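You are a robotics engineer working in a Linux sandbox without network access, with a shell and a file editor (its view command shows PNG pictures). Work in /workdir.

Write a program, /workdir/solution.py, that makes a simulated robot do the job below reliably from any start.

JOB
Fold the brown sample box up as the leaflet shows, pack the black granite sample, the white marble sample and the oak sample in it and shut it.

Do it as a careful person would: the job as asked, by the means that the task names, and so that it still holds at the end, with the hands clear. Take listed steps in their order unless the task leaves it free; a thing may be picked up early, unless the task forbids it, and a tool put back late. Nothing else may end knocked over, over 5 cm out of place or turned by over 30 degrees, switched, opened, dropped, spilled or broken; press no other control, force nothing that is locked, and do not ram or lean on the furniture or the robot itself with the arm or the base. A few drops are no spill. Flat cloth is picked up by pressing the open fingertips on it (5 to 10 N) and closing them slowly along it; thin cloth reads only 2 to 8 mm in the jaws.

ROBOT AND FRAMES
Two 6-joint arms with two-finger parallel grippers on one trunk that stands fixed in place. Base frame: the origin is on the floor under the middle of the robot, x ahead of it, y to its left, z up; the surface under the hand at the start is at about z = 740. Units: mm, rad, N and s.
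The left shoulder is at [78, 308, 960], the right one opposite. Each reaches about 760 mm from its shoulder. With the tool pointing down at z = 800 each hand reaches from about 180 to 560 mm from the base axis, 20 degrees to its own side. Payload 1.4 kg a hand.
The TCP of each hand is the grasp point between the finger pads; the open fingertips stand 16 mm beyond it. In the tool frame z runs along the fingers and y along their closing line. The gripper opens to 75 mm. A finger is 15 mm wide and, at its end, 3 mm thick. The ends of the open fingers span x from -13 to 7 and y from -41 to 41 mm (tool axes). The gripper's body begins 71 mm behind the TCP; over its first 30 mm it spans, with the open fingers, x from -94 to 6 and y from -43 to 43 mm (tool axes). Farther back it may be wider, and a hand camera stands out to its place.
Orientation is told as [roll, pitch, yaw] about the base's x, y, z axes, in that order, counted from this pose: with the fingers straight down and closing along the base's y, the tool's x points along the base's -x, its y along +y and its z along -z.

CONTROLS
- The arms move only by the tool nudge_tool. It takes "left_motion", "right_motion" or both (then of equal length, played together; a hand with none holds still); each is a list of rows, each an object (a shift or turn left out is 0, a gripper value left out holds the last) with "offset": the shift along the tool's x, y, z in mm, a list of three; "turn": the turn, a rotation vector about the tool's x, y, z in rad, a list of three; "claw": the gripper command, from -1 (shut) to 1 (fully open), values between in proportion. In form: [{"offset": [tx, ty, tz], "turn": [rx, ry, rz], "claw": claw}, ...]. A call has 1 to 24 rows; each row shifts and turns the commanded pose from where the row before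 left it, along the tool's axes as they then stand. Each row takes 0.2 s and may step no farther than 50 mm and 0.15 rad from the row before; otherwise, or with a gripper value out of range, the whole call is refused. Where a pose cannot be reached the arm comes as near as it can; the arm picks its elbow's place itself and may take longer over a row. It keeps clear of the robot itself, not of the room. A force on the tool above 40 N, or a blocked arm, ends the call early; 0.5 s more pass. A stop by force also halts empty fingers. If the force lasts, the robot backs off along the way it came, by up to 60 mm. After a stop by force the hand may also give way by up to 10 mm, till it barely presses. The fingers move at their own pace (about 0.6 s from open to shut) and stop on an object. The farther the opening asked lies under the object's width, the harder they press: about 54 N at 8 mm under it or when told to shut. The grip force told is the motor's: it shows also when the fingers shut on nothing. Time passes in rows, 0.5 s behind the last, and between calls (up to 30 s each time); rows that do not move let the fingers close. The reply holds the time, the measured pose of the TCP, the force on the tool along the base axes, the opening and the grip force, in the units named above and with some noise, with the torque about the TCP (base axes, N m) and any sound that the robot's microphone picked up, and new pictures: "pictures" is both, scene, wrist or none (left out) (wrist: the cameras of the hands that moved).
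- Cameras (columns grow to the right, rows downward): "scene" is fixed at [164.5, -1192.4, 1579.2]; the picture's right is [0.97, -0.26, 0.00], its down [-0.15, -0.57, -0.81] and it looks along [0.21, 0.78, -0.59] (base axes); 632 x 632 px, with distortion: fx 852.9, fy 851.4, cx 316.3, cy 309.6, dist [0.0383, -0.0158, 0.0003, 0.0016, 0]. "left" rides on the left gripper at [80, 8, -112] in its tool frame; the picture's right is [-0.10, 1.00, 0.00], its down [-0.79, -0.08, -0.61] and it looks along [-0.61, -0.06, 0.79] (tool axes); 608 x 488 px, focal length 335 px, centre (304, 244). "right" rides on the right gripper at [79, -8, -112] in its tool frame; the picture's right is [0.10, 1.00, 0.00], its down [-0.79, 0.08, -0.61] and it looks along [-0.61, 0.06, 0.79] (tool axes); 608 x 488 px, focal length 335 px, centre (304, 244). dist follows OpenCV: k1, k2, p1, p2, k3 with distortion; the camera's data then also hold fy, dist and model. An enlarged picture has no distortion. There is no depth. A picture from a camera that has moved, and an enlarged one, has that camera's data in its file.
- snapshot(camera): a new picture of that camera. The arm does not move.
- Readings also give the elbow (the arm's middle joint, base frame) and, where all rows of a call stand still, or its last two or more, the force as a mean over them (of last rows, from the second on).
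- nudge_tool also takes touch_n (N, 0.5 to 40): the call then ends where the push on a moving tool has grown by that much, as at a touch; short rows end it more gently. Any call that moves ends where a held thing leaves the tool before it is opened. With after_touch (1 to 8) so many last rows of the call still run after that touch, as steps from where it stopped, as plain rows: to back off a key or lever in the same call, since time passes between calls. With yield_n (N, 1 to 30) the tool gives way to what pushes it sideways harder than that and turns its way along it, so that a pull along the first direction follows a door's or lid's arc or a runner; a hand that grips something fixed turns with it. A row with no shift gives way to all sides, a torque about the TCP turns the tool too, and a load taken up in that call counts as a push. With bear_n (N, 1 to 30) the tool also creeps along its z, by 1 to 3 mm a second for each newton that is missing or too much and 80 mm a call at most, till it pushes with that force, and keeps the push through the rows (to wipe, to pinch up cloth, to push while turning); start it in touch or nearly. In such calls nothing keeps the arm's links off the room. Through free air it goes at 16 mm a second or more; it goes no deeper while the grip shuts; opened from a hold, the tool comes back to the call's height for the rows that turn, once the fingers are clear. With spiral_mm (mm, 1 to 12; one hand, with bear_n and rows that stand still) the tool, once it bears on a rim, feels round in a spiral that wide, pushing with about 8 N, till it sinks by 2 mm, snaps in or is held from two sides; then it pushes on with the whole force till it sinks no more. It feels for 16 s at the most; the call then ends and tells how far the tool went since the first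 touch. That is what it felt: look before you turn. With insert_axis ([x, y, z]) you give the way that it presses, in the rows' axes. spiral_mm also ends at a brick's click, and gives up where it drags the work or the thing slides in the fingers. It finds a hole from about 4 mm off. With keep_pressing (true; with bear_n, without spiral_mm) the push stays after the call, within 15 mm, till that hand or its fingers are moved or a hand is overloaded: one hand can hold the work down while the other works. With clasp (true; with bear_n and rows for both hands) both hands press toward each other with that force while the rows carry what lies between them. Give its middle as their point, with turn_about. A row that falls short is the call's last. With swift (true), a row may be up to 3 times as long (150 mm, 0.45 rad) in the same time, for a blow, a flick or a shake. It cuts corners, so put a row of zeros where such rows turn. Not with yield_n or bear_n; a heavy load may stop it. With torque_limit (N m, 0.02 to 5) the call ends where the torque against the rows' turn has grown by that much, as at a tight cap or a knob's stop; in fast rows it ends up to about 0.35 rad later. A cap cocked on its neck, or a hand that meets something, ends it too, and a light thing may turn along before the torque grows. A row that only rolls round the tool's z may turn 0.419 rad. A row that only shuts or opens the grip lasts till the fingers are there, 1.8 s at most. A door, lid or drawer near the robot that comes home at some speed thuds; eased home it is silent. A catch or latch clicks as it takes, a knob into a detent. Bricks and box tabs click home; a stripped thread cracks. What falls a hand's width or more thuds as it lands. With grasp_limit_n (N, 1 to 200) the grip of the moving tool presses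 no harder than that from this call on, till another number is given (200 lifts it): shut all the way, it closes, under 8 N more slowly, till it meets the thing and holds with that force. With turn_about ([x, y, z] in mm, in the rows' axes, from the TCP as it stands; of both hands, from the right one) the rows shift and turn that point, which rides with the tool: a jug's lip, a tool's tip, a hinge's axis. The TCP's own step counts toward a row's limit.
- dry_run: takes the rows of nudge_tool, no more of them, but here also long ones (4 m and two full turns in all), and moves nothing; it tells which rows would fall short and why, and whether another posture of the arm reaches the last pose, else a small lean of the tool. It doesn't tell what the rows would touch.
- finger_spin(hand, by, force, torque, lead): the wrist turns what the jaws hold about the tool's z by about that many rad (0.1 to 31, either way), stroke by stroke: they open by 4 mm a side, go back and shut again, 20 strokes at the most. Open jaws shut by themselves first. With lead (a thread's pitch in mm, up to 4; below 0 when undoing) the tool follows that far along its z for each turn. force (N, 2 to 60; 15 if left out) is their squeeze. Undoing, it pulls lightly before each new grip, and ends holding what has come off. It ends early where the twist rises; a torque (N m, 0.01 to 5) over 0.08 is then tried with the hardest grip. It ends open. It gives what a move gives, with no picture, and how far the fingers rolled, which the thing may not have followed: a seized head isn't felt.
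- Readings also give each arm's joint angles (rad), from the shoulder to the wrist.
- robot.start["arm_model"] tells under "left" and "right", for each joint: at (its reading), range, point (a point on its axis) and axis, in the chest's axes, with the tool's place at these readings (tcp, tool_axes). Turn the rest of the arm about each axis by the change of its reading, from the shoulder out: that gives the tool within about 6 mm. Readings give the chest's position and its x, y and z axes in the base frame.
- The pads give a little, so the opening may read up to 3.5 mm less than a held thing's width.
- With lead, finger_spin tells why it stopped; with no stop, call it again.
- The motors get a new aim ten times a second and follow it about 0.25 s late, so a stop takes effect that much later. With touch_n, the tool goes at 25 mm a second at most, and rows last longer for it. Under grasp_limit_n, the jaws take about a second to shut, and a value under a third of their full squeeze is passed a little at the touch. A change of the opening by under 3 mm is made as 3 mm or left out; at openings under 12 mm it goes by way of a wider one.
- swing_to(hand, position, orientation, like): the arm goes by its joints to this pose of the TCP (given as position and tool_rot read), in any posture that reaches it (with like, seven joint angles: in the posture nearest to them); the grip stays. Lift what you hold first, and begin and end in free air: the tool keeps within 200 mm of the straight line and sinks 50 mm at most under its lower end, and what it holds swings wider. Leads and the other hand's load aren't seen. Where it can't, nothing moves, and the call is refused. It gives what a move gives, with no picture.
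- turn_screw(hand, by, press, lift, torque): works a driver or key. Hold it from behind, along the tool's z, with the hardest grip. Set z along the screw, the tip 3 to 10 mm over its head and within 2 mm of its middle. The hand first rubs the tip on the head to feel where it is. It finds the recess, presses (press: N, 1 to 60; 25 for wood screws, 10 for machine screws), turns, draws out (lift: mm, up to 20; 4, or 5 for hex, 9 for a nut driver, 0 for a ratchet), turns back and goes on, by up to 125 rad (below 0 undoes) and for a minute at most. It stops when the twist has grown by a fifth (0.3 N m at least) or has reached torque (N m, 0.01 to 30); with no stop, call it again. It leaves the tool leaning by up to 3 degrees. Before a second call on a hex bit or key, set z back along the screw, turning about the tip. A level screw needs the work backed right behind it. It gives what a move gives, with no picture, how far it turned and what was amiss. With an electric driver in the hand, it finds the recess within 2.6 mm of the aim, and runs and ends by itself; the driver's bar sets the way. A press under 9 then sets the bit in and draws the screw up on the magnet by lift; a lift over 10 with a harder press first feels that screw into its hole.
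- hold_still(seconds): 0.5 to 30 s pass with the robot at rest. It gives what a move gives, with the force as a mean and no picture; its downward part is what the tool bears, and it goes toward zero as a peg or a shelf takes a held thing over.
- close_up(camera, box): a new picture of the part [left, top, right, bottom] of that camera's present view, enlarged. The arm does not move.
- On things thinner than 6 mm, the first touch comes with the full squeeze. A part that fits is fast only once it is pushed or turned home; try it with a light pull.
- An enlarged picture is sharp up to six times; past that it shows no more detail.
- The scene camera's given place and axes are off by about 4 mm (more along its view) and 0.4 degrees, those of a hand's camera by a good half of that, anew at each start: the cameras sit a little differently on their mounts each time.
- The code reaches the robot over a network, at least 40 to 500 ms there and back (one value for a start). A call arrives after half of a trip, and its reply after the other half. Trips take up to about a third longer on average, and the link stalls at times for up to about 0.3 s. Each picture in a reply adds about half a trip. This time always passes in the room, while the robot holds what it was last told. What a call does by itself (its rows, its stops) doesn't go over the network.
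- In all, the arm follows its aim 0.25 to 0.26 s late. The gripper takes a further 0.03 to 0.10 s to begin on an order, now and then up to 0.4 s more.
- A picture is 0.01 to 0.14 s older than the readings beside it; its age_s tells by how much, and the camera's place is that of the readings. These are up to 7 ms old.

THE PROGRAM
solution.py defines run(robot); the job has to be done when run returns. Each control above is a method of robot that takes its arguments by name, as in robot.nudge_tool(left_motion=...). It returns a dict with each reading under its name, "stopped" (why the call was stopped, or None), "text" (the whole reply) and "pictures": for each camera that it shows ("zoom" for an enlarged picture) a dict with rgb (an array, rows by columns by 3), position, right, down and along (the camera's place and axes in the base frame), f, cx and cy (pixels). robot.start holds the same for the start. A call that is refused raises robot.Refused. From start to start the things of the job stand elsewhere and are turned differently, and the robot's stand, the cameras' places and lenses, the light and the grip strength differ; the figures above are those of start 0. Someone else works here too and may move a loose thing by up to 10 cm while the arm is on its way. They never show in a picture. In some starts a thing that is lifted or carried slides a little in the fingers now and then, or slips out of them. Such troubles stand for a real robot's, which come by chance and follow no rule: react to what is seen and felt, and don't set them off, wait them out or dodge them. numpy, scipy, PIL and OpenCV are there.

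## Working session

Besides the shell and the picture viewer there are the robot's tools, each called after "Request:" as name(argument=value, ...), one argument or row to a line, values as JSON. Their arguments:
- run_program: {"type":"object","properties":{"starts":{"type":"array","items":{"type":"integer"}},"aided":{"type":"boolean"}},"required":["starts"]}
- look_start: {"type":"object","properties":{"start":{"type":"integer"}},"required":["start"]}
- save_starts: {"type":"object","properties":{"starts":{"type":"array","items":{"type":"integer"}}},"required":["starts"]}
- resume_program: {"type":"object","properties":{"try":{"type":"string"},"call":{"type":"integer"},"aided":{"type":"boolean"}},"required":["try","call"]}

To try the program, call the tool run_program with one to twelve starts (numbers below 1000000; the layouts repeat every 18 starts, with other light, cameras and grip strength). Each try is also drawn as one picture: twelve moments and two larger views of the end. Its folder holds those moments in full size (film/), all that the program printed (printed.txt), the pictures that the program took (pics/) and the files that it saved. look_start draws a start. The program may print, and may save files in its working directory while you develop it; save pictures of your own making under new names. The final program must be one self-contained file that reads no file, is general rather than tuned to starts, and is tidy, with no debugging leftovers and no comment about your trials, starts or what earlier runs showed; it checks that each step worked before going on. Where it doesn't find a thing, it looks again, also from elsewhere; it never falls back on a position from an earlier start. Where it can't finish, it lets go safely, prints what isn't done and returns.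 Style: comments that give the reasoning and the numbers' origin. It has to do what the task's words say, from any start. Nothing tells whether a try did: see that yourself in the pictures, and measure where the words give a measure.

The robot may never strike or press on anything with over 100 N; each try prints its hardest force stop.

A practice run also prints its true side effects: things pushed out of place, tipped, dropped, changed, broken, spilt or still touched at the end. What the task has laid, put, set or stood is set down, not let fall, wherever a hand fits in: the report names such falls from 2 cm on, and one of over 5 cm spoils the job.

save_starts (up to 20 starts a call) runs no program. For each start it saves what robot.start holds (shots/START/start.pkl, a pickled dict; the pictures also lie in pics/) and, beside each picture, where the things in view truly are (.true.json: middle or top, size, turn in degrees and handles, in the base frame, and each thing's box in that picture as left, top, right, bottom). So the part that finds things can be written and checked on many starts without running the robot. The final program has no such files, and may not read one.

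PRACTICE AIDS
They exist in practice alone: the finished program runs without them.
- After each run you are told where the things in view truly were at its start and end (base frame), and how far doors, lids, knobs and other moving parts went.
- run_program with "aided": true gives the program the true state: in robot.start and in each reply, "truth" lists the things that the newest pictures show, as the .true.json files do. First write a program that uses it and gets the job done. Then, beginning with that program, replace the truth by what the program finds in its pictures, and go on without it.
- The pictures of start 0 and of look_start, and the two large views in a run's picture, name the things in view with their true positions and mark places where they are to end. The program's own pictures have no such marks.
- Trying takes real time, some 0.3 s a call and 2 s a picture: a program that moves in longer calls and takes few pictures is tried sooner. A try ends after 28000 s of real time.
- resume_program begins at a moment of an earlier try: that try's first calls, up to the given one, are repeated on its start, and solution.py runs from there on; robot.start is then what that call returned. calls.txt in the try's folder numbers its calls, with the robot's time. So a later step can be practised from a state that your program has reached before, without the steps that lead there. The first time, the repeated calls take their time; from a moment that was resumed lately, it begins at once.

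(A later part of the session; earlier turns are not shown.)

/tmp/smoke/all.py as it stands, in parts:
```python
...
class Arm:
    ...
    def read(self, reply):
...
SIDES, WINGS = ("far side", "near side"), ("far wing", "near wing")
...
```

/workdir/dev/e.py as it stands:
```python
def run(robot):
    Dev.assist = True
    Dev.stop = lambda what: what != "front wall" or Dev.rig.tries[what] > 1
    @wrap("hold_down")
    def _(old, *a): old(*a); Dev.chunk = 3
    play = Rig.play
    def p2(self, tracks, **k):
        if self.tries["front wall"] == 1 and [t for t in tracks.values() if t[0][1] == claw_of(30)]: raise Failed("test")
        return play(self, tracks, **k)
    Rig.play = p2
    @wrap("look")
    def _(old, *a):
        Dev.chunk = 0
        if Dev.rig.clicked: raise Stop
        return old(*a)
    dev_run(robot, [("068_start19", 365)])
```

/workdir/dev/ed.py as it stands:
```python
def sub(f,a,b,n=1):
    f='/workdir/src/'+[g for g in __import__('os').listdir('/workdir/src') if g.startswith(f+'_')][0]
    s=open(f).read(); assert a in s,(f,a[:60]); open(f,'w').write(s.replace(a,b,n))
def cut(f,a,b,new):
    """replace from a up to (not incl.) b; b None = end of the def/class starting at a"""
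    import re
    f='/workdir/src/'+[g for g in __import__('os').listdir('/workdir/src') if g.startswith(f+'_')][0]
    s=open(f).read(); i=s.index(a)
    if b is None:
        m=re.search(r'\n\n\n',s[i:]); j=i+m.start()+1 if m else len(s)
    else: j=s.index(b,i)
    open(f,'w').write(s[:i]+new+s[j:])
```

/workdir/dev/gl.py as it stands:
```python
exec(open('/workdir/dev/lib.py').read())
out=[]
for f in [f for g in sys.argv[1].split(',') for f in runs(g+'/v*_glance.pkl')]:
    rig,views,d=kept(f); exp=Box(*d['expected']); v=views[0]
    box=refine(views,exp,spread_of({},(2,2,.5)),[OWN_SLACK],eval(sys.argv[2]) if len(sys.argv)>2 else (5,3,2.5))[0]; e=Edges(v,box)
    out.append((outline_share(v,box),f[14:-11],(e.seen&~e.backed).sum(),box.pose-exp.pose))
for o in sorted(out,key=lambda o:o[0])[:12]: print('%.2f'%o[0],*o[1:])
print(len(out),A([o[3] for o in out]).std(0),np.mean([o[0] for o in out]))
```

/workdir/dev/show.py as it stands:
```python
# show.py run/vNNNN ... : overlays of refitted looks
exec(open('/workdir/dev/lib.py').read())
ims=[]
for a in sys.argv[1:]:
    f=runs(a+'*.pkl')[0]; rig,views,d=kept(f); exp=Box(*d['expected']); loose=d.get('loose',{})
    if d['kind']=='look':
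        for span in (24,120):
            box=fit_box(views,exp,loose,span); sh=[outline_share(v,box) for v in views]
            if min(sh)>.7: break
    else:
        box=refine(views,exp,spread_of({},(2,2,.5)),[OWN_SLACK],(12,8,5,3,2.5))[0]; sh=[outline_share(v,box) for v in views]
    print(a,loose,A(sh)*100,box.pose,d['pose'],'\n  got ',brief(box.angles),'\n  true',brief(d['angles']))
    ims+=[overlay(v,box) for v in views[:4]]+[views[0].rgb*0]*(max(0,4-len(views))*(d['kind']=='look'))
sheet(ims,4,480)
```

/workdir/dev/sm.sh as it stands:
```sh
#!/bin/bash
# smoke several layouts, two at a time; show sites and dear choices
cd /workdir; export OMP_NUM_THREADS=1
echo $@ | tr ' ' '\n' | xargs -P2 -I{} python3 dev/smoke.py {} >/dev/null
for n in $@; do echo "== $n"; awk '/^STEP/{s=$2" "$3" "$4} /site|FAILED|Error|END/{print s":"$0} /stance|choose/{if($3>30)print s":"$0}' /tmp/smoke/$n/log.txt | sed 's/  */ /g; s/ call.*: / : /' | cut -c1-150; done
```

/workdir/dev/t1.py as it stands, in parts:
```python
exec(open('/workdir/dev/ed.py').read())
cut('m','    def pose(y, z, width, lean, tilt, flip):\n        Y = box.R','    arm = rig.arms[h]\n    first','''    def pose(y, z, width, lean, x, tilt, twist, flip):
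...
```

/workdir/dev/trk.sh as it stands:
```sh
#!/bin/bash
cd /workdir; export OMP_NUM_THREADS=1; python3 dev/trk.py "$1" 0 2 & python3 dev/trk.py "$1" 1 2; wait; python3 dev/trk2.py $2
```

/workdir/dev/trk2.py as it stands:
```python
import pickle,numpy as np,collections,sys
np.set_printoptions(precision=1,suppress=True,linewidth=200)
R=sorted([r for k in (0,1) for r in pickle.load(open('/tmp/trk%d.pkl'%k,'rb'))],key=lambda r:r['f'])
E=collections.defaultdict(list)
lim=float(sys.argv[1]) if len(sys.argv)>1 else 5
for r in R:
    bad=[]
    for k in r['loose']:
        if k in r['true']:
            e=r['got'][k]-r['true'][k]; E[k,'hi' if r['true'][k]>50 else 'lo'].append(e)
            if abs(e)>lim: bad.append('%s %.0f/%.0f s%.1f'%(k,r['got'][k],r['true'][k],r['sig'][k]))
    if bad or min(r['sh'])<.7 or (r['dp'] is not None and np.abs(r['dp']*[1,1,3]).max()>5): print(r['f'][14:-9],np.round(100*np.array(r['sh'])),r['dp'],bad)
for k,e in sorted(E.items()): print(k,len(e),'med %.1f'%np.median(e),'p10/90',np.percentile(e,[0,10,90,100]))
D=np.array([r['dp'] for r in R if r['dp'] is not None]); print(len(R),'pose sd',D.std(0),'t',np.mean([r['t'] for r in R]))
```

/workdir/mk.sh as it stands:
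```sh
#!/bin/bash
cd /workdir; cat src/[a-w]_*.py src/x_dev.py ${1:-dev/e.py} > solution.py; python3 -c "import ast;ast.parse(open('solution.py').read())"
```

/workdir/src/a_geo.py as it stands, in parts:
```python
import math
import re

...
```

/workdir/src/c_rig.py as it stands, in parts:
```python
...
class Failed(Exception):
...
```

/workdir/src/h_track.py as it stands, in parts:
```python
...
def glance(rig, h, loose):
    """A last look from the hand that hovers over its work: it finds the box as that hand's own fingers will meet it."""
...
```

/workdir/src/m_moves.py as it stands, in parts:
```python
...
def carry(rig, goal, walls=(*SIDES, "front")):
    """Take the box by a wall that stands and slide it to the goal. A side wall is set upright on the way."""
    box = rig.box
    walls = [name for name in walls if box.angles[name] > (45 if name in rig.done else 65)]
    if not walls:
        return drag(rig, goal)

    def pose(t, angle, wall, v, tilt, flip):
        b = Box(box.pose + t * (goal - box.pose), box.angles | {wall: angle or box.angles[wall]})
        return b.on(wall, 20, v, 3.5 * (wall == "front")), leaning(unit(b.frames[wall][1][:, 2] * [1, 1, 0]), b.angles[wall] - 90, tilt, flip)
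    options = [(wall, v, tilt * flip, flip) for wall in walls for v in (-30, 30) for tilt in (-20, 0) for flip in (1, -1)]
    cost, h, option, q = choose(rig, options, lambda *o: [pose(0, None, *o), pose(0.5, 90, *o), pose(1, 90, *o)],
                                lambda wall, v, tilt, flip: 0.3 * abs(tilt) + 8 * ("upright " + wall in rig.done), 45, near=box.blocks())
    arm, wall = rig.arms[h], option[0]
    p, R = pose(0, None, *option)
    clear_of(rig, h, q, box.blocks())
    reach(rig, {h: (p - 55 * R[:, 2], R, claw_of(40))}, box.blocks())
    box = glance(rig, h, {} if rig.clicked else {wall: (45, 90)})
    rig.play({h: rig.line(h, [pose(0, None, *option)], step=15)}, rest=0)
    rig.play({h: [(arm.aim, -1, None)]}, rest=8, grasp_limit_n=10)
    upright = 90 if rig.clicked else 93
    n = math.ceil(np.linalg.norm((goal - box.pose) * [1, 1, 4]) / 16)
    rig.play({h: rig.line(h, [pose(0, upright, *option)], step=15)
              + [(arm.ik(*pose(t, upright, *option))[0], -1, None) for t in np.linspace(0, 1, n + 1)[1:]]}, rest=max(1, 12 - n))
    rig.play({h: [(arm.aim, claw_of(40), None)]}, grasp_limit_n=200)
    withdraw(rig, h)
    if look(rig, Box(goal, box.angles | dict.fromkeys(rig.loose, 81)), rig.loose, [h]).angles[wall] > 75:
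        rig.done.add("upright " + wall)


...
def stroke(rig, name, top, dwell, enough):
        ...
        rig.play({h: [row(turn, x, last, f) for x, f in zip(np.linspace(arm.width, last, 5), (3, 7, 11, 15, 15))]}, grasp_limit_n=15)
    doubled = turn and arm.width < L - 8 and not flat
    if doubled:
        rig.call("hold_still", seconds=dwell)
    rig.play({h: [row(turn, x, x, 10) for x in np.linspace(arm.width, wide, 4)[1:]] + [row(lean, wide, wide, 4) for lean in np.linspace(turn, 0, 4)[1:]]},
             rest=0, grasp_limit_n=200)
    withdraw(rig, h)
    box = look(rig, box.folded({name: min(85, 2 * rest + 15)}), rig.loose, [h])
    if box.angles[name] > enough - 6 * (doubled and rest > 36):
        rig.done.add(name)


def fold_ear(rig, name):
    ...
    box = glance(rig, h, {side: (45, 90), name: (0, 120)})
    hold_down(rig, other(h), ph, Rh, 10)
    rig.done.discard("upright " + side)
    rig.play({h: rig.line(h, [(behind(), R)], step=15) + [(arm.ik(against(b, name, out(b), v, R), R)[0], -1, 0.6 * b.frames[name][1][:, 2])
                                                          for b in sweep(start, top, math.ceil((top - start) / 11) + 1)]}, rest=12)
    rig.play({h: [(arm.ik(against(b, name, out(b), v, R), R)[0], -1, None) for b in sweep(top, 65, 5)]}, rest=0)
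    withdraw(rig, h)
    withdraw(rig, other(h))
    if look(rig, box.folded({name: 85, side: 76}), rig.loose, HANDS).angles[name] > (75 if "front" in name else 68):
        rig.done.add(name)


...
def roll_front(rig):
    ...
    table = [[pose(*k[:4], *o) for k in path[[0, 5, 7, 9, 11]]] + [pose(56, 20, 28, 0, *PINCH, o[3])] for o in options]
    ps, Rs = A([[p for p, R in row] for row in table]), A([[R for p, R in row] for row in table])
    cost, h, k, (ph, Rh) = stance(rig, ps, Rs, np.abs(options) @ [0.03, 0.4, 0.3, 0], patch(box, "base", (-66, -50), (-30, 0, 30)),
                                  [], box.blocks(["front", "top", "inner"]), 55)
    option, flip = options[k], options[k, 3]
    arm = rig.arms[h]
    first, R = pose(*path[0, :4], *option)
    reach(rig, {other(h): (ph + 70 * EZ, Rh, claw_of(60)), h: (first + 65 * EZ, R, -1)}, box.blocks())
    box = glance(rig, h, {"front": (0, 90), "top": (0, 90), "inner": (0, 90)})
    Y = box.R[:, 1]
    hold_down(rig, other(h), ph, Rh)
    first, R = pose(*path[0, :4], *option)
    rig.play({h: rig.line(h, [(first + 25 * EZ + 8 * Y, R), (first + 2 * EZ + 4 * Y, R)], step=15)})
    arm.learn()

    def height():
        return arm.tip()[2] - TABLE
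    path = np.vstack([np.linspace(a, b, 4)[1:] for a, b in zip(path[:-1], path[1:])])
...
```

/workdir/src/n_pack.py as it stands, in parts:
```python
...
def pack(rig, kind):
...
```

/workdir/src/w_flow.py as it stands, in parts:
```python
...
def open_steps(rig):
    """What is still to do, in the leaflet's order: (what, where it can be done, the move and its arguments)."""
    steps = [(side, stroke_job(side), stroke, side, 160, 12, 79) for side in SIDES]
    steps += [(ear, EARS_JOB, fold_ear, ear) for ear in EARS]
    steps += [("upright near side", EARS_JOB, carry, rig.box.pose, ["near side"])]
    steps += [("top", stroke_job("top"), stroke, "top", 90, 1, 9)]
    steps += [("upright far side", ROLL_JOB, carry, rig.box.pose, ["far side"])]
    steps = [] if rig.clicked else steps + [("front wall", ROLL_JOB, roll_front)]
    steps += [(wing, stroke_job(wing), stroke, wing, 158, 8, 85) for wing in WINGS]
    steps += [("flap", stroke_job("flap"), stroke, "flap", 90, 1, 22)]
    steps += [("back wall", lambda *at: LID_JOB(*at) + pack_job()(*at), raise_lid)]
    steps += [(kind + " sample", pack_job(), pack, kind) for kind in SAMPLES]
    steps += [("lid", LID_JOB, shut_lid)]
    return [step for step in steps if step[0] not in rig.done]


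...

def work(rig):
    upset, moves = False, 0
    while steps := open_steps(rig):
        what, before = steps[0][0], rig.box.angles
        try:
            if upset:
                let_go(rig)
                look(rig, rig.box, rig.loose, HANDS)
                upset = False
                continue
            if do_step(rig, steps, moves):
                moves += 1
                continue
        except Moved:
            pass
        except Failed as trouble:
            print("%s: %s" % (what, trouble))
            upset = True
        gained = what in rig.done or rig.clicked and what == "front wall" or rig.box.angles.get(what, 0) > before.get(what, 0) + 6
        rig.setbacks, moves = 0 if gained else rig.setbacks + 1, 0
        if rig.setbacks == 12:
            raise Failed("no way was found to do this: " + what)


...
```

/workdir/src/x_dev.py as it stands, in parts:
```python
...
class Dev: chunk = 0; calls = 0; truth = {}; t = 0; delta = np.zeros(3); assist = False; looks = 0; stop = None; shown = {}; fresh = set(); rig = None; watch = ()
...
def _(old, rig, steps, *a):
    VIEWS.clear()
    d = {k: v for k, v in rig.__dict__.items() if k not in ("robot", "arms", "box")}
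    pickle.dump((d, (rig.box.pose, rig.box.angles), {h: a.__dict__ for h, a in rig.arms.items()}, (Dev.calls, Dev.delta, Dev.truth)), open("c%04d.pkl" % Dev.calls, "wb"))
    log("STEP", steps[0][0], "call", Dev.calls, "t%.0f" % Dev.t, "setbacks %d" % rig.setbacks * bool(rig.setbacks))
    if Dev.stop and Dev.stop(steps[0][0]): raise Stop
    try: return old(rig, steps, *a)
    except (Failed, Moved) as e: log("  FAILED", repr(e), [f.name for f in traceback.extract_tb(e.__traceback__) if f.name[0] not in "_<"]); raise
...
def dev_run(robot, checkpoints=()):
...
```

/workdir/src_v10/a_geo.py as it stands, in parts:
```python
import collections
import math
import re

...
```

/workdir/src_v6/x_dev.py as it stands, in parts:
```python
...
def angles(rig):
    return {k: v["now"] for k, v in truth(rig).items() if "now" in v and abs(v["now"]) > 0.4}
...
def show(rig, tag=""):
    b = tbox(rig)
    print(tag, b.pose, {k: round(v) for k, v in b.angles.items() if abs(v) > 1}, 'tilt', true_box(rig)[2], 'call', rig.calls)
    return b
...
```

```bash
cd /workdir && python3 - <<'EOF'
exec(open('dev/ed.py').read())
sub('a','import math\n','import collections\nimport math\n')
sub('m','.angles[wall] > 75:','.angles[wall] > 75 - 3 * rig.setbacks:')
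sub('m','enough - 6 * (doubled and rest > 36)','enough - (6 + 2 * rig.setbacks) * (doubled and rest > 36)')
sub('m','(75 if "front" in name else 68):','(75 if "front" in name else 68) - rig.setbacks:')
sub('m','''    box = glance(rig, h, {"front": (0, 90), "top": (0, 90), "inner": (0, 90)})
''','''    box = glance(rig, h, {"front": (0, 90), "top": (0, 90), "inner": (0, 90)} | dict.fromkeys(SIDES, (45, 90)))
    rig.done -= {"upright " + side for side in SIDES}
''')
sub('w','''    return [step for step in steps if step[0] not in rig.done]
''','''    done = rig.done | {"upright " + side for side in SIDES if rig.box.angles[side] > 78.5}
    return [step for step in steps if step[0] not in done]
''')
sub('w','''    upset, moves = False, 0
''','''    upset, moves, setbacks = False, 0, collections.Counter()
''')
sub('w','''rig.box.angles
        try:
''','''rig.box.angles
        rig.setbacks = setbacks[what]
        try:
''')
sub('w','''        gained = what in rig.done or rig.clicked and what == "front wall" or rig.box.angles.get(what, 0) > before.get(what, 0) + 6
        rig.setbacks, moves = 0 if gained else rig.setbacks + 1, 0
        if rig.setbacks == 12:
            raise Failed("no way was found to do this: " + what)
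''','''        gained = what in rig.done or rig.box.angles.get(what, 0) > furthest[what] + 6
        if gained:
            furthest[what] = rig.box.angles.get(what, 0)
        setbacks[what], moves = 0 if gained else setbacks[what] + 1, 0
''')
sub('w','upset, moves, setbacks = False, 0, collections.Counter()','upset, moves, setbacks, furthest = False, 0, collections.Counter(), collections.Counter()')
sub('w','''        what, before = steps[0][0], rig.box.angles
        rig.setbacks = setbacks[what]
''','''        what = steps[0][0]
        rig.setbacks = setbacks[what]
        if rig.setbacks == PATIENCE:
            raise Failed("%d tries in a row failed" % PATIENCE)
''')
sub('w','def work(rig):','PATIENCE = 12\n\n\ndef work(rig):')
open('dev/e.py','w').write('def run(robot):\n    global PATIENCE\n    PATIENCE = 6\n    Dev.stop = lambda what: Dev.t > 1900\n    dev_run(robot)\n')
EOF
sed -i 's/if W.get(.held.) and np.linalg.norm(p-W\[.box.\].o)<70 and p\[2\]<760:/if W.get("held") and np.linalg.norm(p-W["box"].o)<70 and p[2]<760 and [k for k in SAMPLES if S[k][2]>760]:/' dev/smoke.py; time dev/sm.sh 6 5
```

```text
== 6
far back ear: site [ 437.7 -184.5 -32.6] [ 377.7 -204.5 -15.1] [101, 9] [0, 103, 0]
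far back ear: site [ 377.5 -206.2 -15.2] [ 377.5 -206.2 -15.2] [10, 10] [0, 105, 0]
far front ear: stance left 81
near front ear: stance left 39
upright far side: site [ 375.4 -202.2 -14.9] [ 345.4 -202.2 12.6] [99, 11] [0, 0, 0]
front wall : site [ 345.8 -202.6 12.5] [ 345.8 -202.6 12.5] [11, 11] [0, 0, 0]
front wall : stance left 37
back wall : site [ 344.7 -197.2 11.5] [324.7 -97.2 -1. ] [508, 16] [12, 12, 12]
back wall : site [325.5 -97.3 -1.1] [325.5 -97.3 -1.1] [17, 17] [12, 12, 12]
lid call 501:END real 40 sim 988 cpu 40
== 5
near side : site [ 288.3 -104.6 -37.4] [ 368.3 -144.6 -9.9] [376, 0] [5, 0, 71]
near front ear: stance left 35
upright far side: site [ 365.1 -145.6 -9.8] [ 335.1 -165.6 10.2] [70, 6] [0, 0, 0]
front wall : stance left 38
back wall : site [ 336.2 -162.5 9.6] [326.2 -32.5 -0.4] [506, 2] [1, 1, 1]
lid call 498:END real 36 sim 979 cpu 36
real	0m39.998s
user	1m14.143s
sys	0m1.394s
```

```bash
cd /workdir && ./mk.sh
```

```text
(no output)
```

Request:
run_program(
  starts=[36,42,43,44,50,41,45,48,38,47,49,53],
  aided=true,
)

```text
start 36: the program ran to its end; ended at 1687 s after 764 calls; force stops 0; side effects: none; picture: runs/073_start36/film.png
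truly, at the start (base frame, mm): brown sample box middle [433.0, -248.0, 741.0], turned 149.0 degrees; black granite sample middle [403.0, 73.0, 762.0], turned -69.0 degrees; brown sample box inside top [432.0, -249.0, 743.0], turned 149.0 degrees; white marble sample middle [484.0, 100.0, 762.0], turned -76.0 degrees; oak sample middle [564.0, 126.0, 762.0], turned -70.0 degrees; brown sample box right side middle [334.0, -189.0, 741.0], turned to 0.0 degrees (shut 90.0, open 0.0); brown sample box right front ear middle [389.0, -97.0, 741.0], turned to -0.0 degrees (shut 90.0, open 0.0); brown sample box right back ear middle [281.0, -279.0, 741.0], turned to 0.0 degrees (shut 90.0, open 0.0); brown sample box front wall middle [487.0, -157.0, 741.0], turned to -0.0 degrees (shut 90.0, open 0.0); brown sample box back wall middle [379.0, -338.0, 741.0], turned to -0.0 degrees (shut 90.0, open 0.0); brown sample box wall top middle [501.0, -134.0, 741.0], turned to -0.0 degrees (shut 90.0, open 0.0); green plug middle [552.0, 470.0, 758.0], turned -175.0 degrees; brown sample box inner wall middle [514.0, -111.0, 741.0], turned to -0.0 degrees (shut 90.0, open 0.0); brown sample box right lid wing middle [236.0, -373.0, 741.0], turned to 0.0 degrees (shut 90.0, open 0.0); brown sample box left side middle [532.0, -307.0, 741.0], turned to 0.0 degrees (shut 90.0, open 0.0); blue plug middle [591.0, 509.0, 758.0], turned 177.0 degrees
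truly, at the end (base frame, mm): brown sample box middle [359.0, -69.0, 741.0], turned 180.0 degrees; brown sample box back wall middle [359.0, -152.0, 765.0], turned to 87.4 degrees (shut 90.0, open 0.0); brown sample box left back ear middle [424.0, -148.0, 765.0], turned to 89.4 degrees (shut 90.0, open 0.0); brown sample box right lid wing middle [272.0, -73.0, 767.0], turned to 87.8 degrees (shut 90.0, open 0.0); brown sample box lid middle [359.0, -76.0, 785.0], turned to 94.8 degrees (shut 90.0, open 0.0); brown sample box right side middle [268.0, -69.0, 765.0], turned to 89.7 degrees (shut 90.0, open 0.0); brown sample box left lid wing middle [447.0, -74.0, 767.0], turned to 88.2 degrees (shut 90.0, open 0.0); brown sample box left side middle [451.0, -70.0, 765.0], turned to 89.6 degrees (shut 90.0, open 0.0); sample board middle [484.0, 101.0, 746.0], turned -72.0 degrees; brown sample box wall top middle [360.0, 9.0, 788.0], turned to 90.8 degrees (shut 90.0, open 0.0); brown sample box front wall middle [360.0, 13.0, 765.0], turned to 89.4 degrees (shut 90.0, open 0.0); brown sample box inner wall middle [360.0, 6.0, 765.0], turned to 88.4 degrees (shut 90.0, open 0.0); brown sample box lid flap middle [360.0, 1.0, 763.0], turned to 84.8 degrees (shut 90.0, open 0.0)
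truly, parts that move: brown sample box right side turns from 90 (shut) to 0 (open) degrees: 0 at the start, 0 to 134.3 on the way, 89.7 at the end; brown sample box right front ear turns from 90 (shut) to 0 (open) degrees: -0 at the start, -0.5 to 158 on the way, 89.6 at the end; brown sample box right back ear turns from 90 (shut) to 0 (open) degrees: 0 at the start, -0.5 to 152.7 on the way, 89.4 at the end; brown sample box front wall turns from 90 (shut) to 0 (open) degrees: -0 at the start, -0.1 to 94.6 on the way, 89.4 at the end; brown sample box back wall turns from 90 (shut) to 0 (open) degrees: -0 at the start, -1.4 to 90.5 on the way, 87.4 at the end; brown sample box wall top turns from 90 (shut) to 0 (open) degrees: -0 at the start, -0 to 91 on the way, 90.8 at the end; brown sample box inner wall turns from 90 (shut) to 0 (open) degrees: -0 at the start, -0.1 to 109 on the way, 88.4 at the end; brown sample box right lid wing turns from 90 (shut) to 0 (open) degrees: 0 at the start, 0 to 151.9 on the way, 87.8 at the end
DONE

start 42: the program ran to its end; ended at 973 s after 505 calls; force stops 0; side effects: none; picture: runs/073_start42/film.png
truly, at the start (base frame, mm): brown sample box middle [440.0, -180.0, 741.0], turned 147.0 degrees; black granite sample middle [470.0, 187.0, 762.0], turned 142.0 degrees; brown sample box inside top [439.0, -181.0, 743.0], turned 147.0 degrees; white marble sample middle [415.0, 123.0, 762.0], turned 135.0 degrees; oak sample middle [360.0, 58.0, 762.0], turned 141.0 degrees; sample board middle [415.0, 123.0, 746.0], turned 139.0 degrees; brown sample box right side middle [344.0, -117.0, 741.0], turned to 0.0 degrees (shut 90.0, open 0.0); brown sample box right back ear middle [287.0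, -205.0, 741.0], turned to 0.0 degrees (shut 90.0, open 0.0); brown sample box right front ear middle [402.0, -27.0, 741.0], turned to -0.0 degrees (shut 90.0, open 0.0); brown sample box back wall middle [382.0, -268.0, 741.0], turned to -0.0 degrees (shut 90.0, open 0.0); brown sample box right lid wing middle [238.0, -297.0, 741.0], turned to 0.0 degrees (shut 90.0, open 0.0); brown sample box front wall middle [498.0, -92.0, 741.0], turned to -0.0 degrees (shut 90.0, open 0.0); brown sample box lid middle [328.0, -352.0, 741.0], turned to -0.0 degrees (shut 90.0, open 0.0); brown sample box wall top middle [512.0, -69.0, 741.0], turned to -0.0 degrees (shut 90.0, open 0.0); brown sample box inner wall middle [527.0, -47.0, 741.0], turned to 0.0 degrees (shut 90.0, open 0.0); brown sample box left side middle [536.0, -243.0, 741.0], turned to 0.0 degrees (shut 90.0, open 0.0)
truly, at the end (base frame, mm): brown sample box middle [396.0, -154.0, 742.0], turned 167.0 degrees; black granite sample middle [469.0, 188.0, 762.0], turned 140.0 degrees; brown sample box inside top [396.0, -155.0, 743.0], turned 167.0 degrees; white marble sample middle [411.0, 125.0, 762.0], turned 134.0 degrees; oak sample middle [347.0, 50.0, 762.0], turned 136.0 degrees; brown sample box inner wall middle [424.0, -27.0, 780.0], turned to 53.1 degrees (shut 90.0, open 0.0); brown sample box left front ear middle [479.0, -91.0, 770.0], turned to 87.1 degrees (shut 90.0, open 0.0); brown sample box wall top middle [424.0, -27.0, 754.0], turned to 30.2 degrees (shut 90.0, open 0.0); brown sample box front wall middle [419.0, -52.0, 747.0], turned to 12.8 degrees (shut 90.0, open 0.0); brown sample box right front ear middle [347.0, -48.0, 769.0], turned to 60.4 degrees (shut 90.0, open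 0.0); brown sample box right side middle [303.0, -133.0, 765.0], turned to 80.3 degrees (shut 90.0, open 0.0); brown sample box left side middle [489.0, -175.0, 765.0], turned to 80.0 degrees (shut 90.0, open 0.0); sample board middle [411.0, 125.0, 746.0], turned 137.0 degrees; brown sample box right back ear middle [311.0, -217.0, 769.0], turned to 84.9 degrees (shut 90.0, open 0.0); brown sample box left back ear middle [446.0, -249.0, 769.0], turned to 82.6 degrees (shut 90.0, open 0.0); brown sample box back wall middle [373.0, -256.0, 742.0], turned to -0.0 degrees (shut 90.0, open 0.0)
truly, parts that move: brown sample box right side turns from 90 (shut) to 0 (open) degrees: 0 at the start, 0 to 134.9 on the way, 80.3 at the end; brown sample box right back ear turns from 90 (shut) to 0 (open) degrees: 0 at the start, -1.4 to 152.3 on the way, 84.9 at the end; brown sample box right front ear turns from 90 (shut) to 0 (open) degrees: -0 at the start, -1.4 to 162.3 on the way, 60.4 at the end; brown sample box back wall turns from 90 (shut) to 0 (open) degrees: -0 at the start, -1.3 to 1.4 on the way, -0 at the end; brown sample box right lid wing turns from 90 (shut) to 0 (open) degrees: 0 at the start, 0 to 0.1 on the way, 0.1 at the end; brown sample box front wall turns from 90 (shut) to 0 (open) degrees: -0 at the start, -0.3 to 92.6 on the way, 12.8 at the end; brown sample box lid turns from 90 (shut) to 0 (open) degrees: -0 at the start, -0.3 to 0.2 on the way, -0 at the end; brown sample box wall top turns from 90 (shut) to 0 (open) degrees: -0 at the start, -0 to 97.1 on the way, 30.2 at the end
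ERROR ValueError('max() iterable argument is empty')

start 43: the program ran to its end; ended at 475 s after 343 calls; force stops 0; side effects: none; picture: runs/073_start43/film.png
truly, at the start (base frame, mm): brown sample box middle [280.0, -180.0, 741.0], turned 137.0 degrees; black granite sample middle [450.0, 18.0, 762.0], turned 61.0 degrees; brown sample box inside top [279.0, -181.0, 743.0], turned 137.0 degrees; white marble sample middle [378.0, 63.0, 762.0], turned 54.0 degrees; oak sample middle [305.0, 108.0, 762.0], turned 60.0 degrees; brown sample box left side middle [365.0, -258.0, 741.0], turned to -0.0 degrees (shut 90.0, open 0.0); green plug middle [485.0, 406.0, 758.0], turned 177.0 degrees; brown sample box left front ear middle [438.0, -179.0, 741.0], turned to -0.0 degrees (shut 90.0, open 0.0); brown sample box left back ear middle [294.0, -335.0, 741.0], turned to 0.0 degrees (shut 90.0, open 0.0); brown sample box front wall middle [352.0, -103.0, 741.0], turned to -0.0 degrees (shut 90.0, open 0.0); brown sample box back wall middle [209.0, -258.0, 741.0], turned to -0.0 degrees (shut 90.0, open 0.0); brown sample box wall top middle [370.0, -83.0, 741.0], turned to -0.0 degrees (shut 90.0, open 0.0); blue plug middle [528.0, 439.0, 758.0], turned 169.0 degrees; brown sample box inner wall middle [388.0, -63.0, 741.0], turned to -0.0 degrees (shut 90.0, open 0.0); brown sample box right side middle [195.0, -102.0, 741.0], turned to 0.0 degrees (shut 90.0, open 0.0); brown sample box right front ear middle [268.0, -23.0, 741.0], turned to -0.0 degrees (shut 90.0, open 0.0)
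truly, at the end (base frame, mm): brown sample box middle [359.0, -213.0, 742.0], turned 162.0 degrees; black granite sample middle [450.0, 18.0, 762.0], turned 61.0 degrees; brown sample box inside top [358.0, -214.0, 743.0], turned 162.0 degrees; white marble sample middle [378.0, 63.0, 762.0], turned 54.0 degrees; oak sample middle [305.0, 108.0, 762.0], turned 60.0 degrees; brown sample box right front ear middle [301.0, -82.0, 765.0], turned to 0.1 degrees (shut 90.0, open 0.0); brown sample box inner wall middle [407.0, -61.0, 742.0], turned to -0.0 degrees (shut 90.0, open 0.0); brown sample box wall top middle [399.0, -87.0, 742.0], turned to 0.1 degrees (shut 90.0, open 0.0); brown sample box front wall middle [391.0, -112.0, 742.0], turned to 0.0 degrees (shut 90.0, open 0.0); sample board middle [378.0, 63.0, 746.0], turned 58.0 degrees; brown sample box left front ear middle [483.0, -139.0, 765.0], turned to 0.3 degrees (shut 90.0, open 0.0); brown sample box right side middle [269.0, -184.0, 765.0], turned to 82.5 degrees (shut 90.0, open 0.0); brown sample box left side middle [451.0, -242.0, 765.0], turned to 78.4 degrees (shut 90.0, open 0.0); brown sample box right back ear middle [237.0, -284.0, 765.0], turned to 0.1 degrees (shut 90.0, open 0.0); brown sample box left back ear middle [402.0, -310.0, 770.0], turned to 85.4 degrees (shut 90.0, open 0.0); brown sample box back wall middle [327.0, -313.0, 742.0], turned to -0.1 degrees (shut 90.0, open 0.0)
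truly, parts that move: brown sample box left side turns from 90 (shut) to 0 (open) degrees: -0 at the start, -0 to 139.3 on the way, 78.4 at the end; brown sample box left front ear turns from 90 (shut) to 0 (open) degrees: -0 at the start, -10.1 to 0.3 on the way, 0.3 at the end; brown sample box left back ear turns from 90 (shut) to 0 (open) degrees: 0 at the start, -10.1 to 152.3 on the way, 85.4 at the end; brown sample box front wall turns from 90 (shut) to 0 (open) degrees: -0 at the start, -0 to 0.6 on the way, 0 at the end; brown sample box back wall turns from 90 (shut) to 0 (open) degrees: -0 at the start, -0.9 to -0 on the way, -0.1 at the end; brown sample box wall top turns from 90 (shut) to 0 (open) degrees: -0 at the start, -0 to 0.1 on the way, 0.1 at the end; brown sample box inner wall turns from 90 (shut) to 0 (open) degrees: -0 at the start, -0 to -0 on the way, -0 at the end; brown sample box right side turns from 90 (shut) to 0 (open) degrees: 0 at the start, 0 to 138.9 on the way, 82.5 at the end
near back ear: no free way for the right arm
near back ear: no free way for the right arm
near back ear: no free way for the right arm
near back ear: no free way for the right arm
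near back ear: no free way for the right arm
near back ear: no free way for the right arm
ERROR Failed('6 tries in a row failed')

start 44: the program ran to its end; ended at 605 s after 404 calls; force stops 1, the hardest at 40 N; side effects: none; picture: runs/073_start44/film.png
truly, at the start (base frame, mm): brown sample box middle [303.0, -208.0, 741.0], turned 146.0 degrees; black granite sample middle [267.0, 84.0, 762.0], turned -86.0 degrees; brown sample box inside top [302.0, -209.0, 743.0], turned 146.0 degrees; white marble sample middle [352.0, 86.0, 762.0], turned -93.0 degrees; oak sample middle [437.0, 88.0, 762.0], turned -87.0 degrees; green plug middle [460.0, 429.0, 758.0], turned 178.0 degrees; brown sample box left side middle [399.0, -272.0, 741.0], turned to 0.0 degrees (shut 90.0, open 0.0); brown sample box back wall middle [245.0, -295.0, 741.0], turned to -0.0 degrees (shut 90.0, open 0.0); brown sample box front wall middle [362.0, -120.0, 741.0], turned to -0.0 degrees (shut 90.0, open 0.0); blue plug middle [503.0, 462.0, 758.0], turned 170.0 degrees; brown sample box left back ear middle [340.0, -359.0, 741.0], turned to 0.0 degrees (shut 90.0, open 0.0); brown sample box wall top middle [377.0, -98.0, 741.0], turned to -0.0 degrees (shut 90.0, open 0.0); brown sample box right side middle [208.0, -144.0, 741.0], turned to 0.0 degrees (shut 90.0, open 0.0); brown sample box left front ear middle [459.0, -183.0, 741.0], turned to -0.0 degrees (shut 90.0, open 0.0); brown sample box inner wall middle [392.0, -76.0, 741.0], turned to 0.0 degrees (shut 90.0, open 0.0); brown sample box right front ear middle [268.0, -55.0, 741.0], turned to -0.0 degrees (shut 90.0, open 0.0)
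truly, at the end (base frame, mm): brown sample box middle [360.0, -206.0, 742.0], turned 165.0 degrees; black granite sample middle [267.0, 84.0, 762.0], turned -86.0 degrees; brown sample box inside top [359.0, -208.0, 743.0], turned 165.0 degrees; white marble sample middle [352.0, 86.0, 762.0], turned -93.0 degrees; oak sample middle [437.0, 88.0, 762.0], turned -87.0 degrees; brown sample box right front ear middle [297.0, -78.0, 765.0], turned to -0.3 degrees (shut 90.0, open 0.0); brown sample box inner wall middle [402.0, -53.0, 742.0], turned to 0.1 degrees (shut 90.0, open 0.0); brown sample box wall top middle [395.0, -79.0, 742.0], turned to -0.1 degrees (shut 90.0, open 0.0); brown sample box front wall middle [388.0, -105.0, 742.0], turned to 0.0 degrees (shut 90.0, open 0.0); sample board middle [352.0, 86.0, 746.0], turned -89.0 degrees; brown sample box left front ear middle [482.0, -129.0, 764.0], turned to -1.1 degrees (shut 90.0, open 0.0); brown sample box right side middle [268.0, -181.0, 765.0], turned to 81.9 degrees (shut 90.0, open 0.0); brown sample box right back ear middle [241.0, -282.0, 765.0], turned to -0.3 degrees (shut 90.0, open 0.0); brown sample box left side middle [453.0, -232.0, 765.0], turned to 76.8 degrees (shut 90.0, open 0.0); brown sample box back wall middle [332.0, -308.0, 742.0], turned to -0.0 degrees (shut 90.0, open 0.0); brown sample box left back ear middle [407.0, -303.0, 770.0], turned to 84.2 degrees (shut 90.0, open 0.0)
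truly, parts that move: brown sample box left side turns from 90 (shut) to 0 (open) degrees: 0 at the start, 0 to 135.9 on the way, 76.8 at the end; brown sample box back wall turns from 90 (shut) to 0 (open) degrees: -0 at the start, -1.1 to 0.3 on the way, -0 at the end; brown sample box front wall turns from 90 (shut) to 0 (open) degrees: -0 at the start, -0 to 0.6 on the way, 0 at the end; brown sample box left back ear turns from 90 (shut) to 0 (open) degrees: 0 at the start, -2.1 to 150.5 on the way, 84.2 at the end; brown sample box wall top turns from 90 (shut) to 0 (open) degrees: -0 at the start, -0.1 to 0.1 on the way, -0.1 at the end; brown sample box right side turns from 90 (shut) to 0 (open) degrees: 0 at the start, 0 to 138 on the way, 81.9 at the end; brown sample box left front ear turns from 90 (shut) to 0 (open) degrees: -0 at the start, -2 to -0 on the way, -1.1 at the end; brown sample box inner wall turns from 90 (shut) to 0 (open) degrees: 0 at the start, 0 to 0.1 on the way, 0.1 at the end
near side: the move was cut short
near back ear: no free way for the right arm
near back ear: the move was cut short
near back ear: no free way for the right arm
near back ear: no free way for the right arm
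near back ear: no free way for the right arm
near back ear: no free way for the right arm
ERROR Failed('6 tries in a row failed')

start 50: the program ran to its end; ended at 740 s after 484 calls; force stops 0; side effects: none; picture: runs/073_start50/film.png
truly, at the start (base frame, mm): brown sample box middle [505.0, -66.0, 741.0], turned 168.0 degrees; black granite sample middle [432.0, 176.0, 762.0], turned -80.0 degrees; brown sample box inside top [505.0, -68.0, 743.0], turned 168.0 degrees; white marble sample middle [516.0, 187.0, 762.0], turned -87.0 degrees; oak sample middle [601.0, 198.0, 762.0], turned -81.0 degrees; brown sample box right side middle [392.0, -42.0, 741.0], turned to 0.0 degrees (shut 90.0, open 0.0); brown sample box right back ear middle [371.0, -145.0, 741.0], turned to 0.0 degrees (shut 90.0, open 0.0); brown sample box right front ear middle [415.0, 63.0, 741.0], turned to -0.0 degrees (shut 90.0, open 0.0); sample board middle [516.0, 187.0, 746.0], turned -83.0 degrees; brown sample box right lid wing middle [359.0, -248.0, 741.0], turned to 0.0 degrees (shut 90.0, open 0.0); brown sample box back wall middle [483.0, -169.0, 741.0], turned to -0.0 degrees (shut 90.0, open 0.0); brown sample box inner wall middle [538.0, 89.0, 741.0], turned to 0.0 degrees (shut 90.0, open 0.0); brown sample box wall top middle [532.0, 63.0, 741.0], turned to -0.0 degrees (shut 90.0, open 0.0); brown sample box front wall middle [527.0, 37.0, 741.0], turned to -0.0 degrees (shut 90.0, open 0.0); brown sample box lid middle [463.0, -267.0, 741.0], turned to 0.0 degrees (shut 90.0, open 0.0); brown sample box lid flap middle [443.0, -360.0, 741.0], turned to 0.0 degrees (shut 90.0, open 0.0)
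truly, at the end (base frame, mm): brown sample box middle [311.0, -106.0, 742.0], turned -169.0 degrees; black granite sample middle [432.0, 176.0, 762.0], turned -80.0 degrees; white marble sample middle [516.0, 187.0, 762.0], turned -87.0 degrees; oak sample middle [601.0, 198.0, 762.0], turned -81.0 degrees; brown sample box right lid wing middle [248.0, -330.0, 741.0], turned to 0.0 degrees (shut 90.0, open 0.0); brown sample box lid flap middle [369.0, -401.0, 742.0], turned to 0.2 degrees (shut 90.0, open 0.0); brown sample box lid middle [350.0, -307.0, 741.0], turned to 0.0 degrees (shut 90.0, open 0.0); brown sample box right back ear middle [259.0, -197.0, 768.0], turned to 86.5 degrees (shut 90.0, open 0.0); brown sample box back wall middle [331.0, -209.0, 742.0], turned to -0.0 degrees (shut 90.0, open 0.0); brown sample box left lid wing middle [454.0, -290.0, 742.0], turned to 1.0 degrees (shut 90.0, open 0.0); brown sample box left back ear middle [416.0, -172.0, 776.0], turned to 75.1 degrees (shut 90.0, open 0.0); brown sample box right side middle [218.0, -124.0, 765.0], turned to 82.1 degrees (shut 90.0, open 0.0); sample board middle [516.0, 187.0, 746.0], turned -83.0 degrees; brown sample box left side middle [417.0, -85.0, 758.0], turned to 44.5 degrees (shut 90.0, open 0.0); green plug middle [553.0, 554.0, 758.0], turned -173.0 degrees; brown sample box inner wall middle [280.0, 49.0, 748.0], turned to 0.1 degrees (shut 90.0, open 0.0)
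truly, parts that move: brown sample box right side turns from 90 (shut) to 0 (open) degrees: 0 at the start, 0 to 138.3 on the way, 82.1 at the end; brown sample box right back ear turns from 90 (shut) to 0 (open) degrees: 0 at the start, -7.9 to 155.5 on the way, 86.5 at the end; brown sample box right front ear turns from 90 (shut) to 0 (open) degrees: -0 at the start, -7.9 to 156.5 on the way, 87.3 at the end; brown sample box right lid wing turns from 90 (shut) to 0 (open) degrees: 0 at the start, 0 to 0 on the way, 0 at the end; brown sample box back wall turns from 90 (shut) to 0 (open) degrees: -0 at the start, -1.2 to 2.4 on the way, -0 at the end; brown sample box inner wall turns from 90 (shut) to 0 (open) degrees: 0 at the start, 0 to 13.6 on the way, 0.1 at the end; brown sample box wall top turns from 90 (shut) to 0 (open) degrees: -0 at the start, -0.1 to 34.2 on the way, 11.7 at the end; brown sample box front wall turns from 90 (shut) to 0 (open) degrees: -0 at the start, -0.1 to 0.9 on the way, -0 at the end
upright far side: no free way for the left arm
upright far side: no free way for the left arm
upright far side: no free way for the left arm
upright far side: no free way for the left arm
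ERROR Failed('6 tries in a row failed')

start 41: the program ran to its end; ended at 1457 s after 733 calls; force stops 1, the hardest at 47 N; side effects: none; picture: runs/073_start41/film.png
truly, at the start (base frame, mm): brown sample box middle [288.0, -103.0, 741.0], turned 143.0 degrees; black granite sample middle [411.0, 111.0, 762.0], turned -65.0 degrees; brown sample box inside top [287.0, -104.0, 743.0], turned 143.0 degrees; white marble sample middle [490.0, 143.0, 762.0], turned -72.0 degrees; oak sample middle [569.0, 175.0, 762.0], turned -66.0 degrees; brown sample box left side middle [380.0, -172.0, 741.0], turned to 0.0 degrees (shut 90.0, open 0.0); brown sample box front wall middle [351.0, -19.0, 741.0], turned to -0.0 degrees (shut 90.0, open 0.0); brown sample box back wall middle [225.0, -187.0, 741.0], turned to -0.0 degrees (shut 90.0, open 0.0); brown sample box wall top middle [368.0, 3.0, 741.0], turned to -0.0 degrees (shut 90.0, open 0.0); brown sample box left front ear middle [445.0, -86.0, 741.0], turned to -0.0 degrees (shut 90.0, open 0.0); brown sample box right side middle [196.0, -34.0, 741.0], turned to 0.0 degrees (shut 90.0, open 0.0); brown sample box left back ear middle [317.0, -256.0, 741.0], turned to 0.0 degrees (shut 90.0, open 0.0); brown sample box inner wall middle [383.0, 24.0, 741.0], turned to 0.0 degrees (shut 90.0, open 0.0); brown sample box right front ear middle [261.0, 52.0, 741.0], turned to -0.0 degrees (shut 90.0, open 0.0); green plug middle [449.0, 498.0, 758.0], turned -180.0 degrees; brown sample box lid middle [165.0, -267.0, 741.0], turned to -0.0 degrees (shut 90.0, open 0.0)
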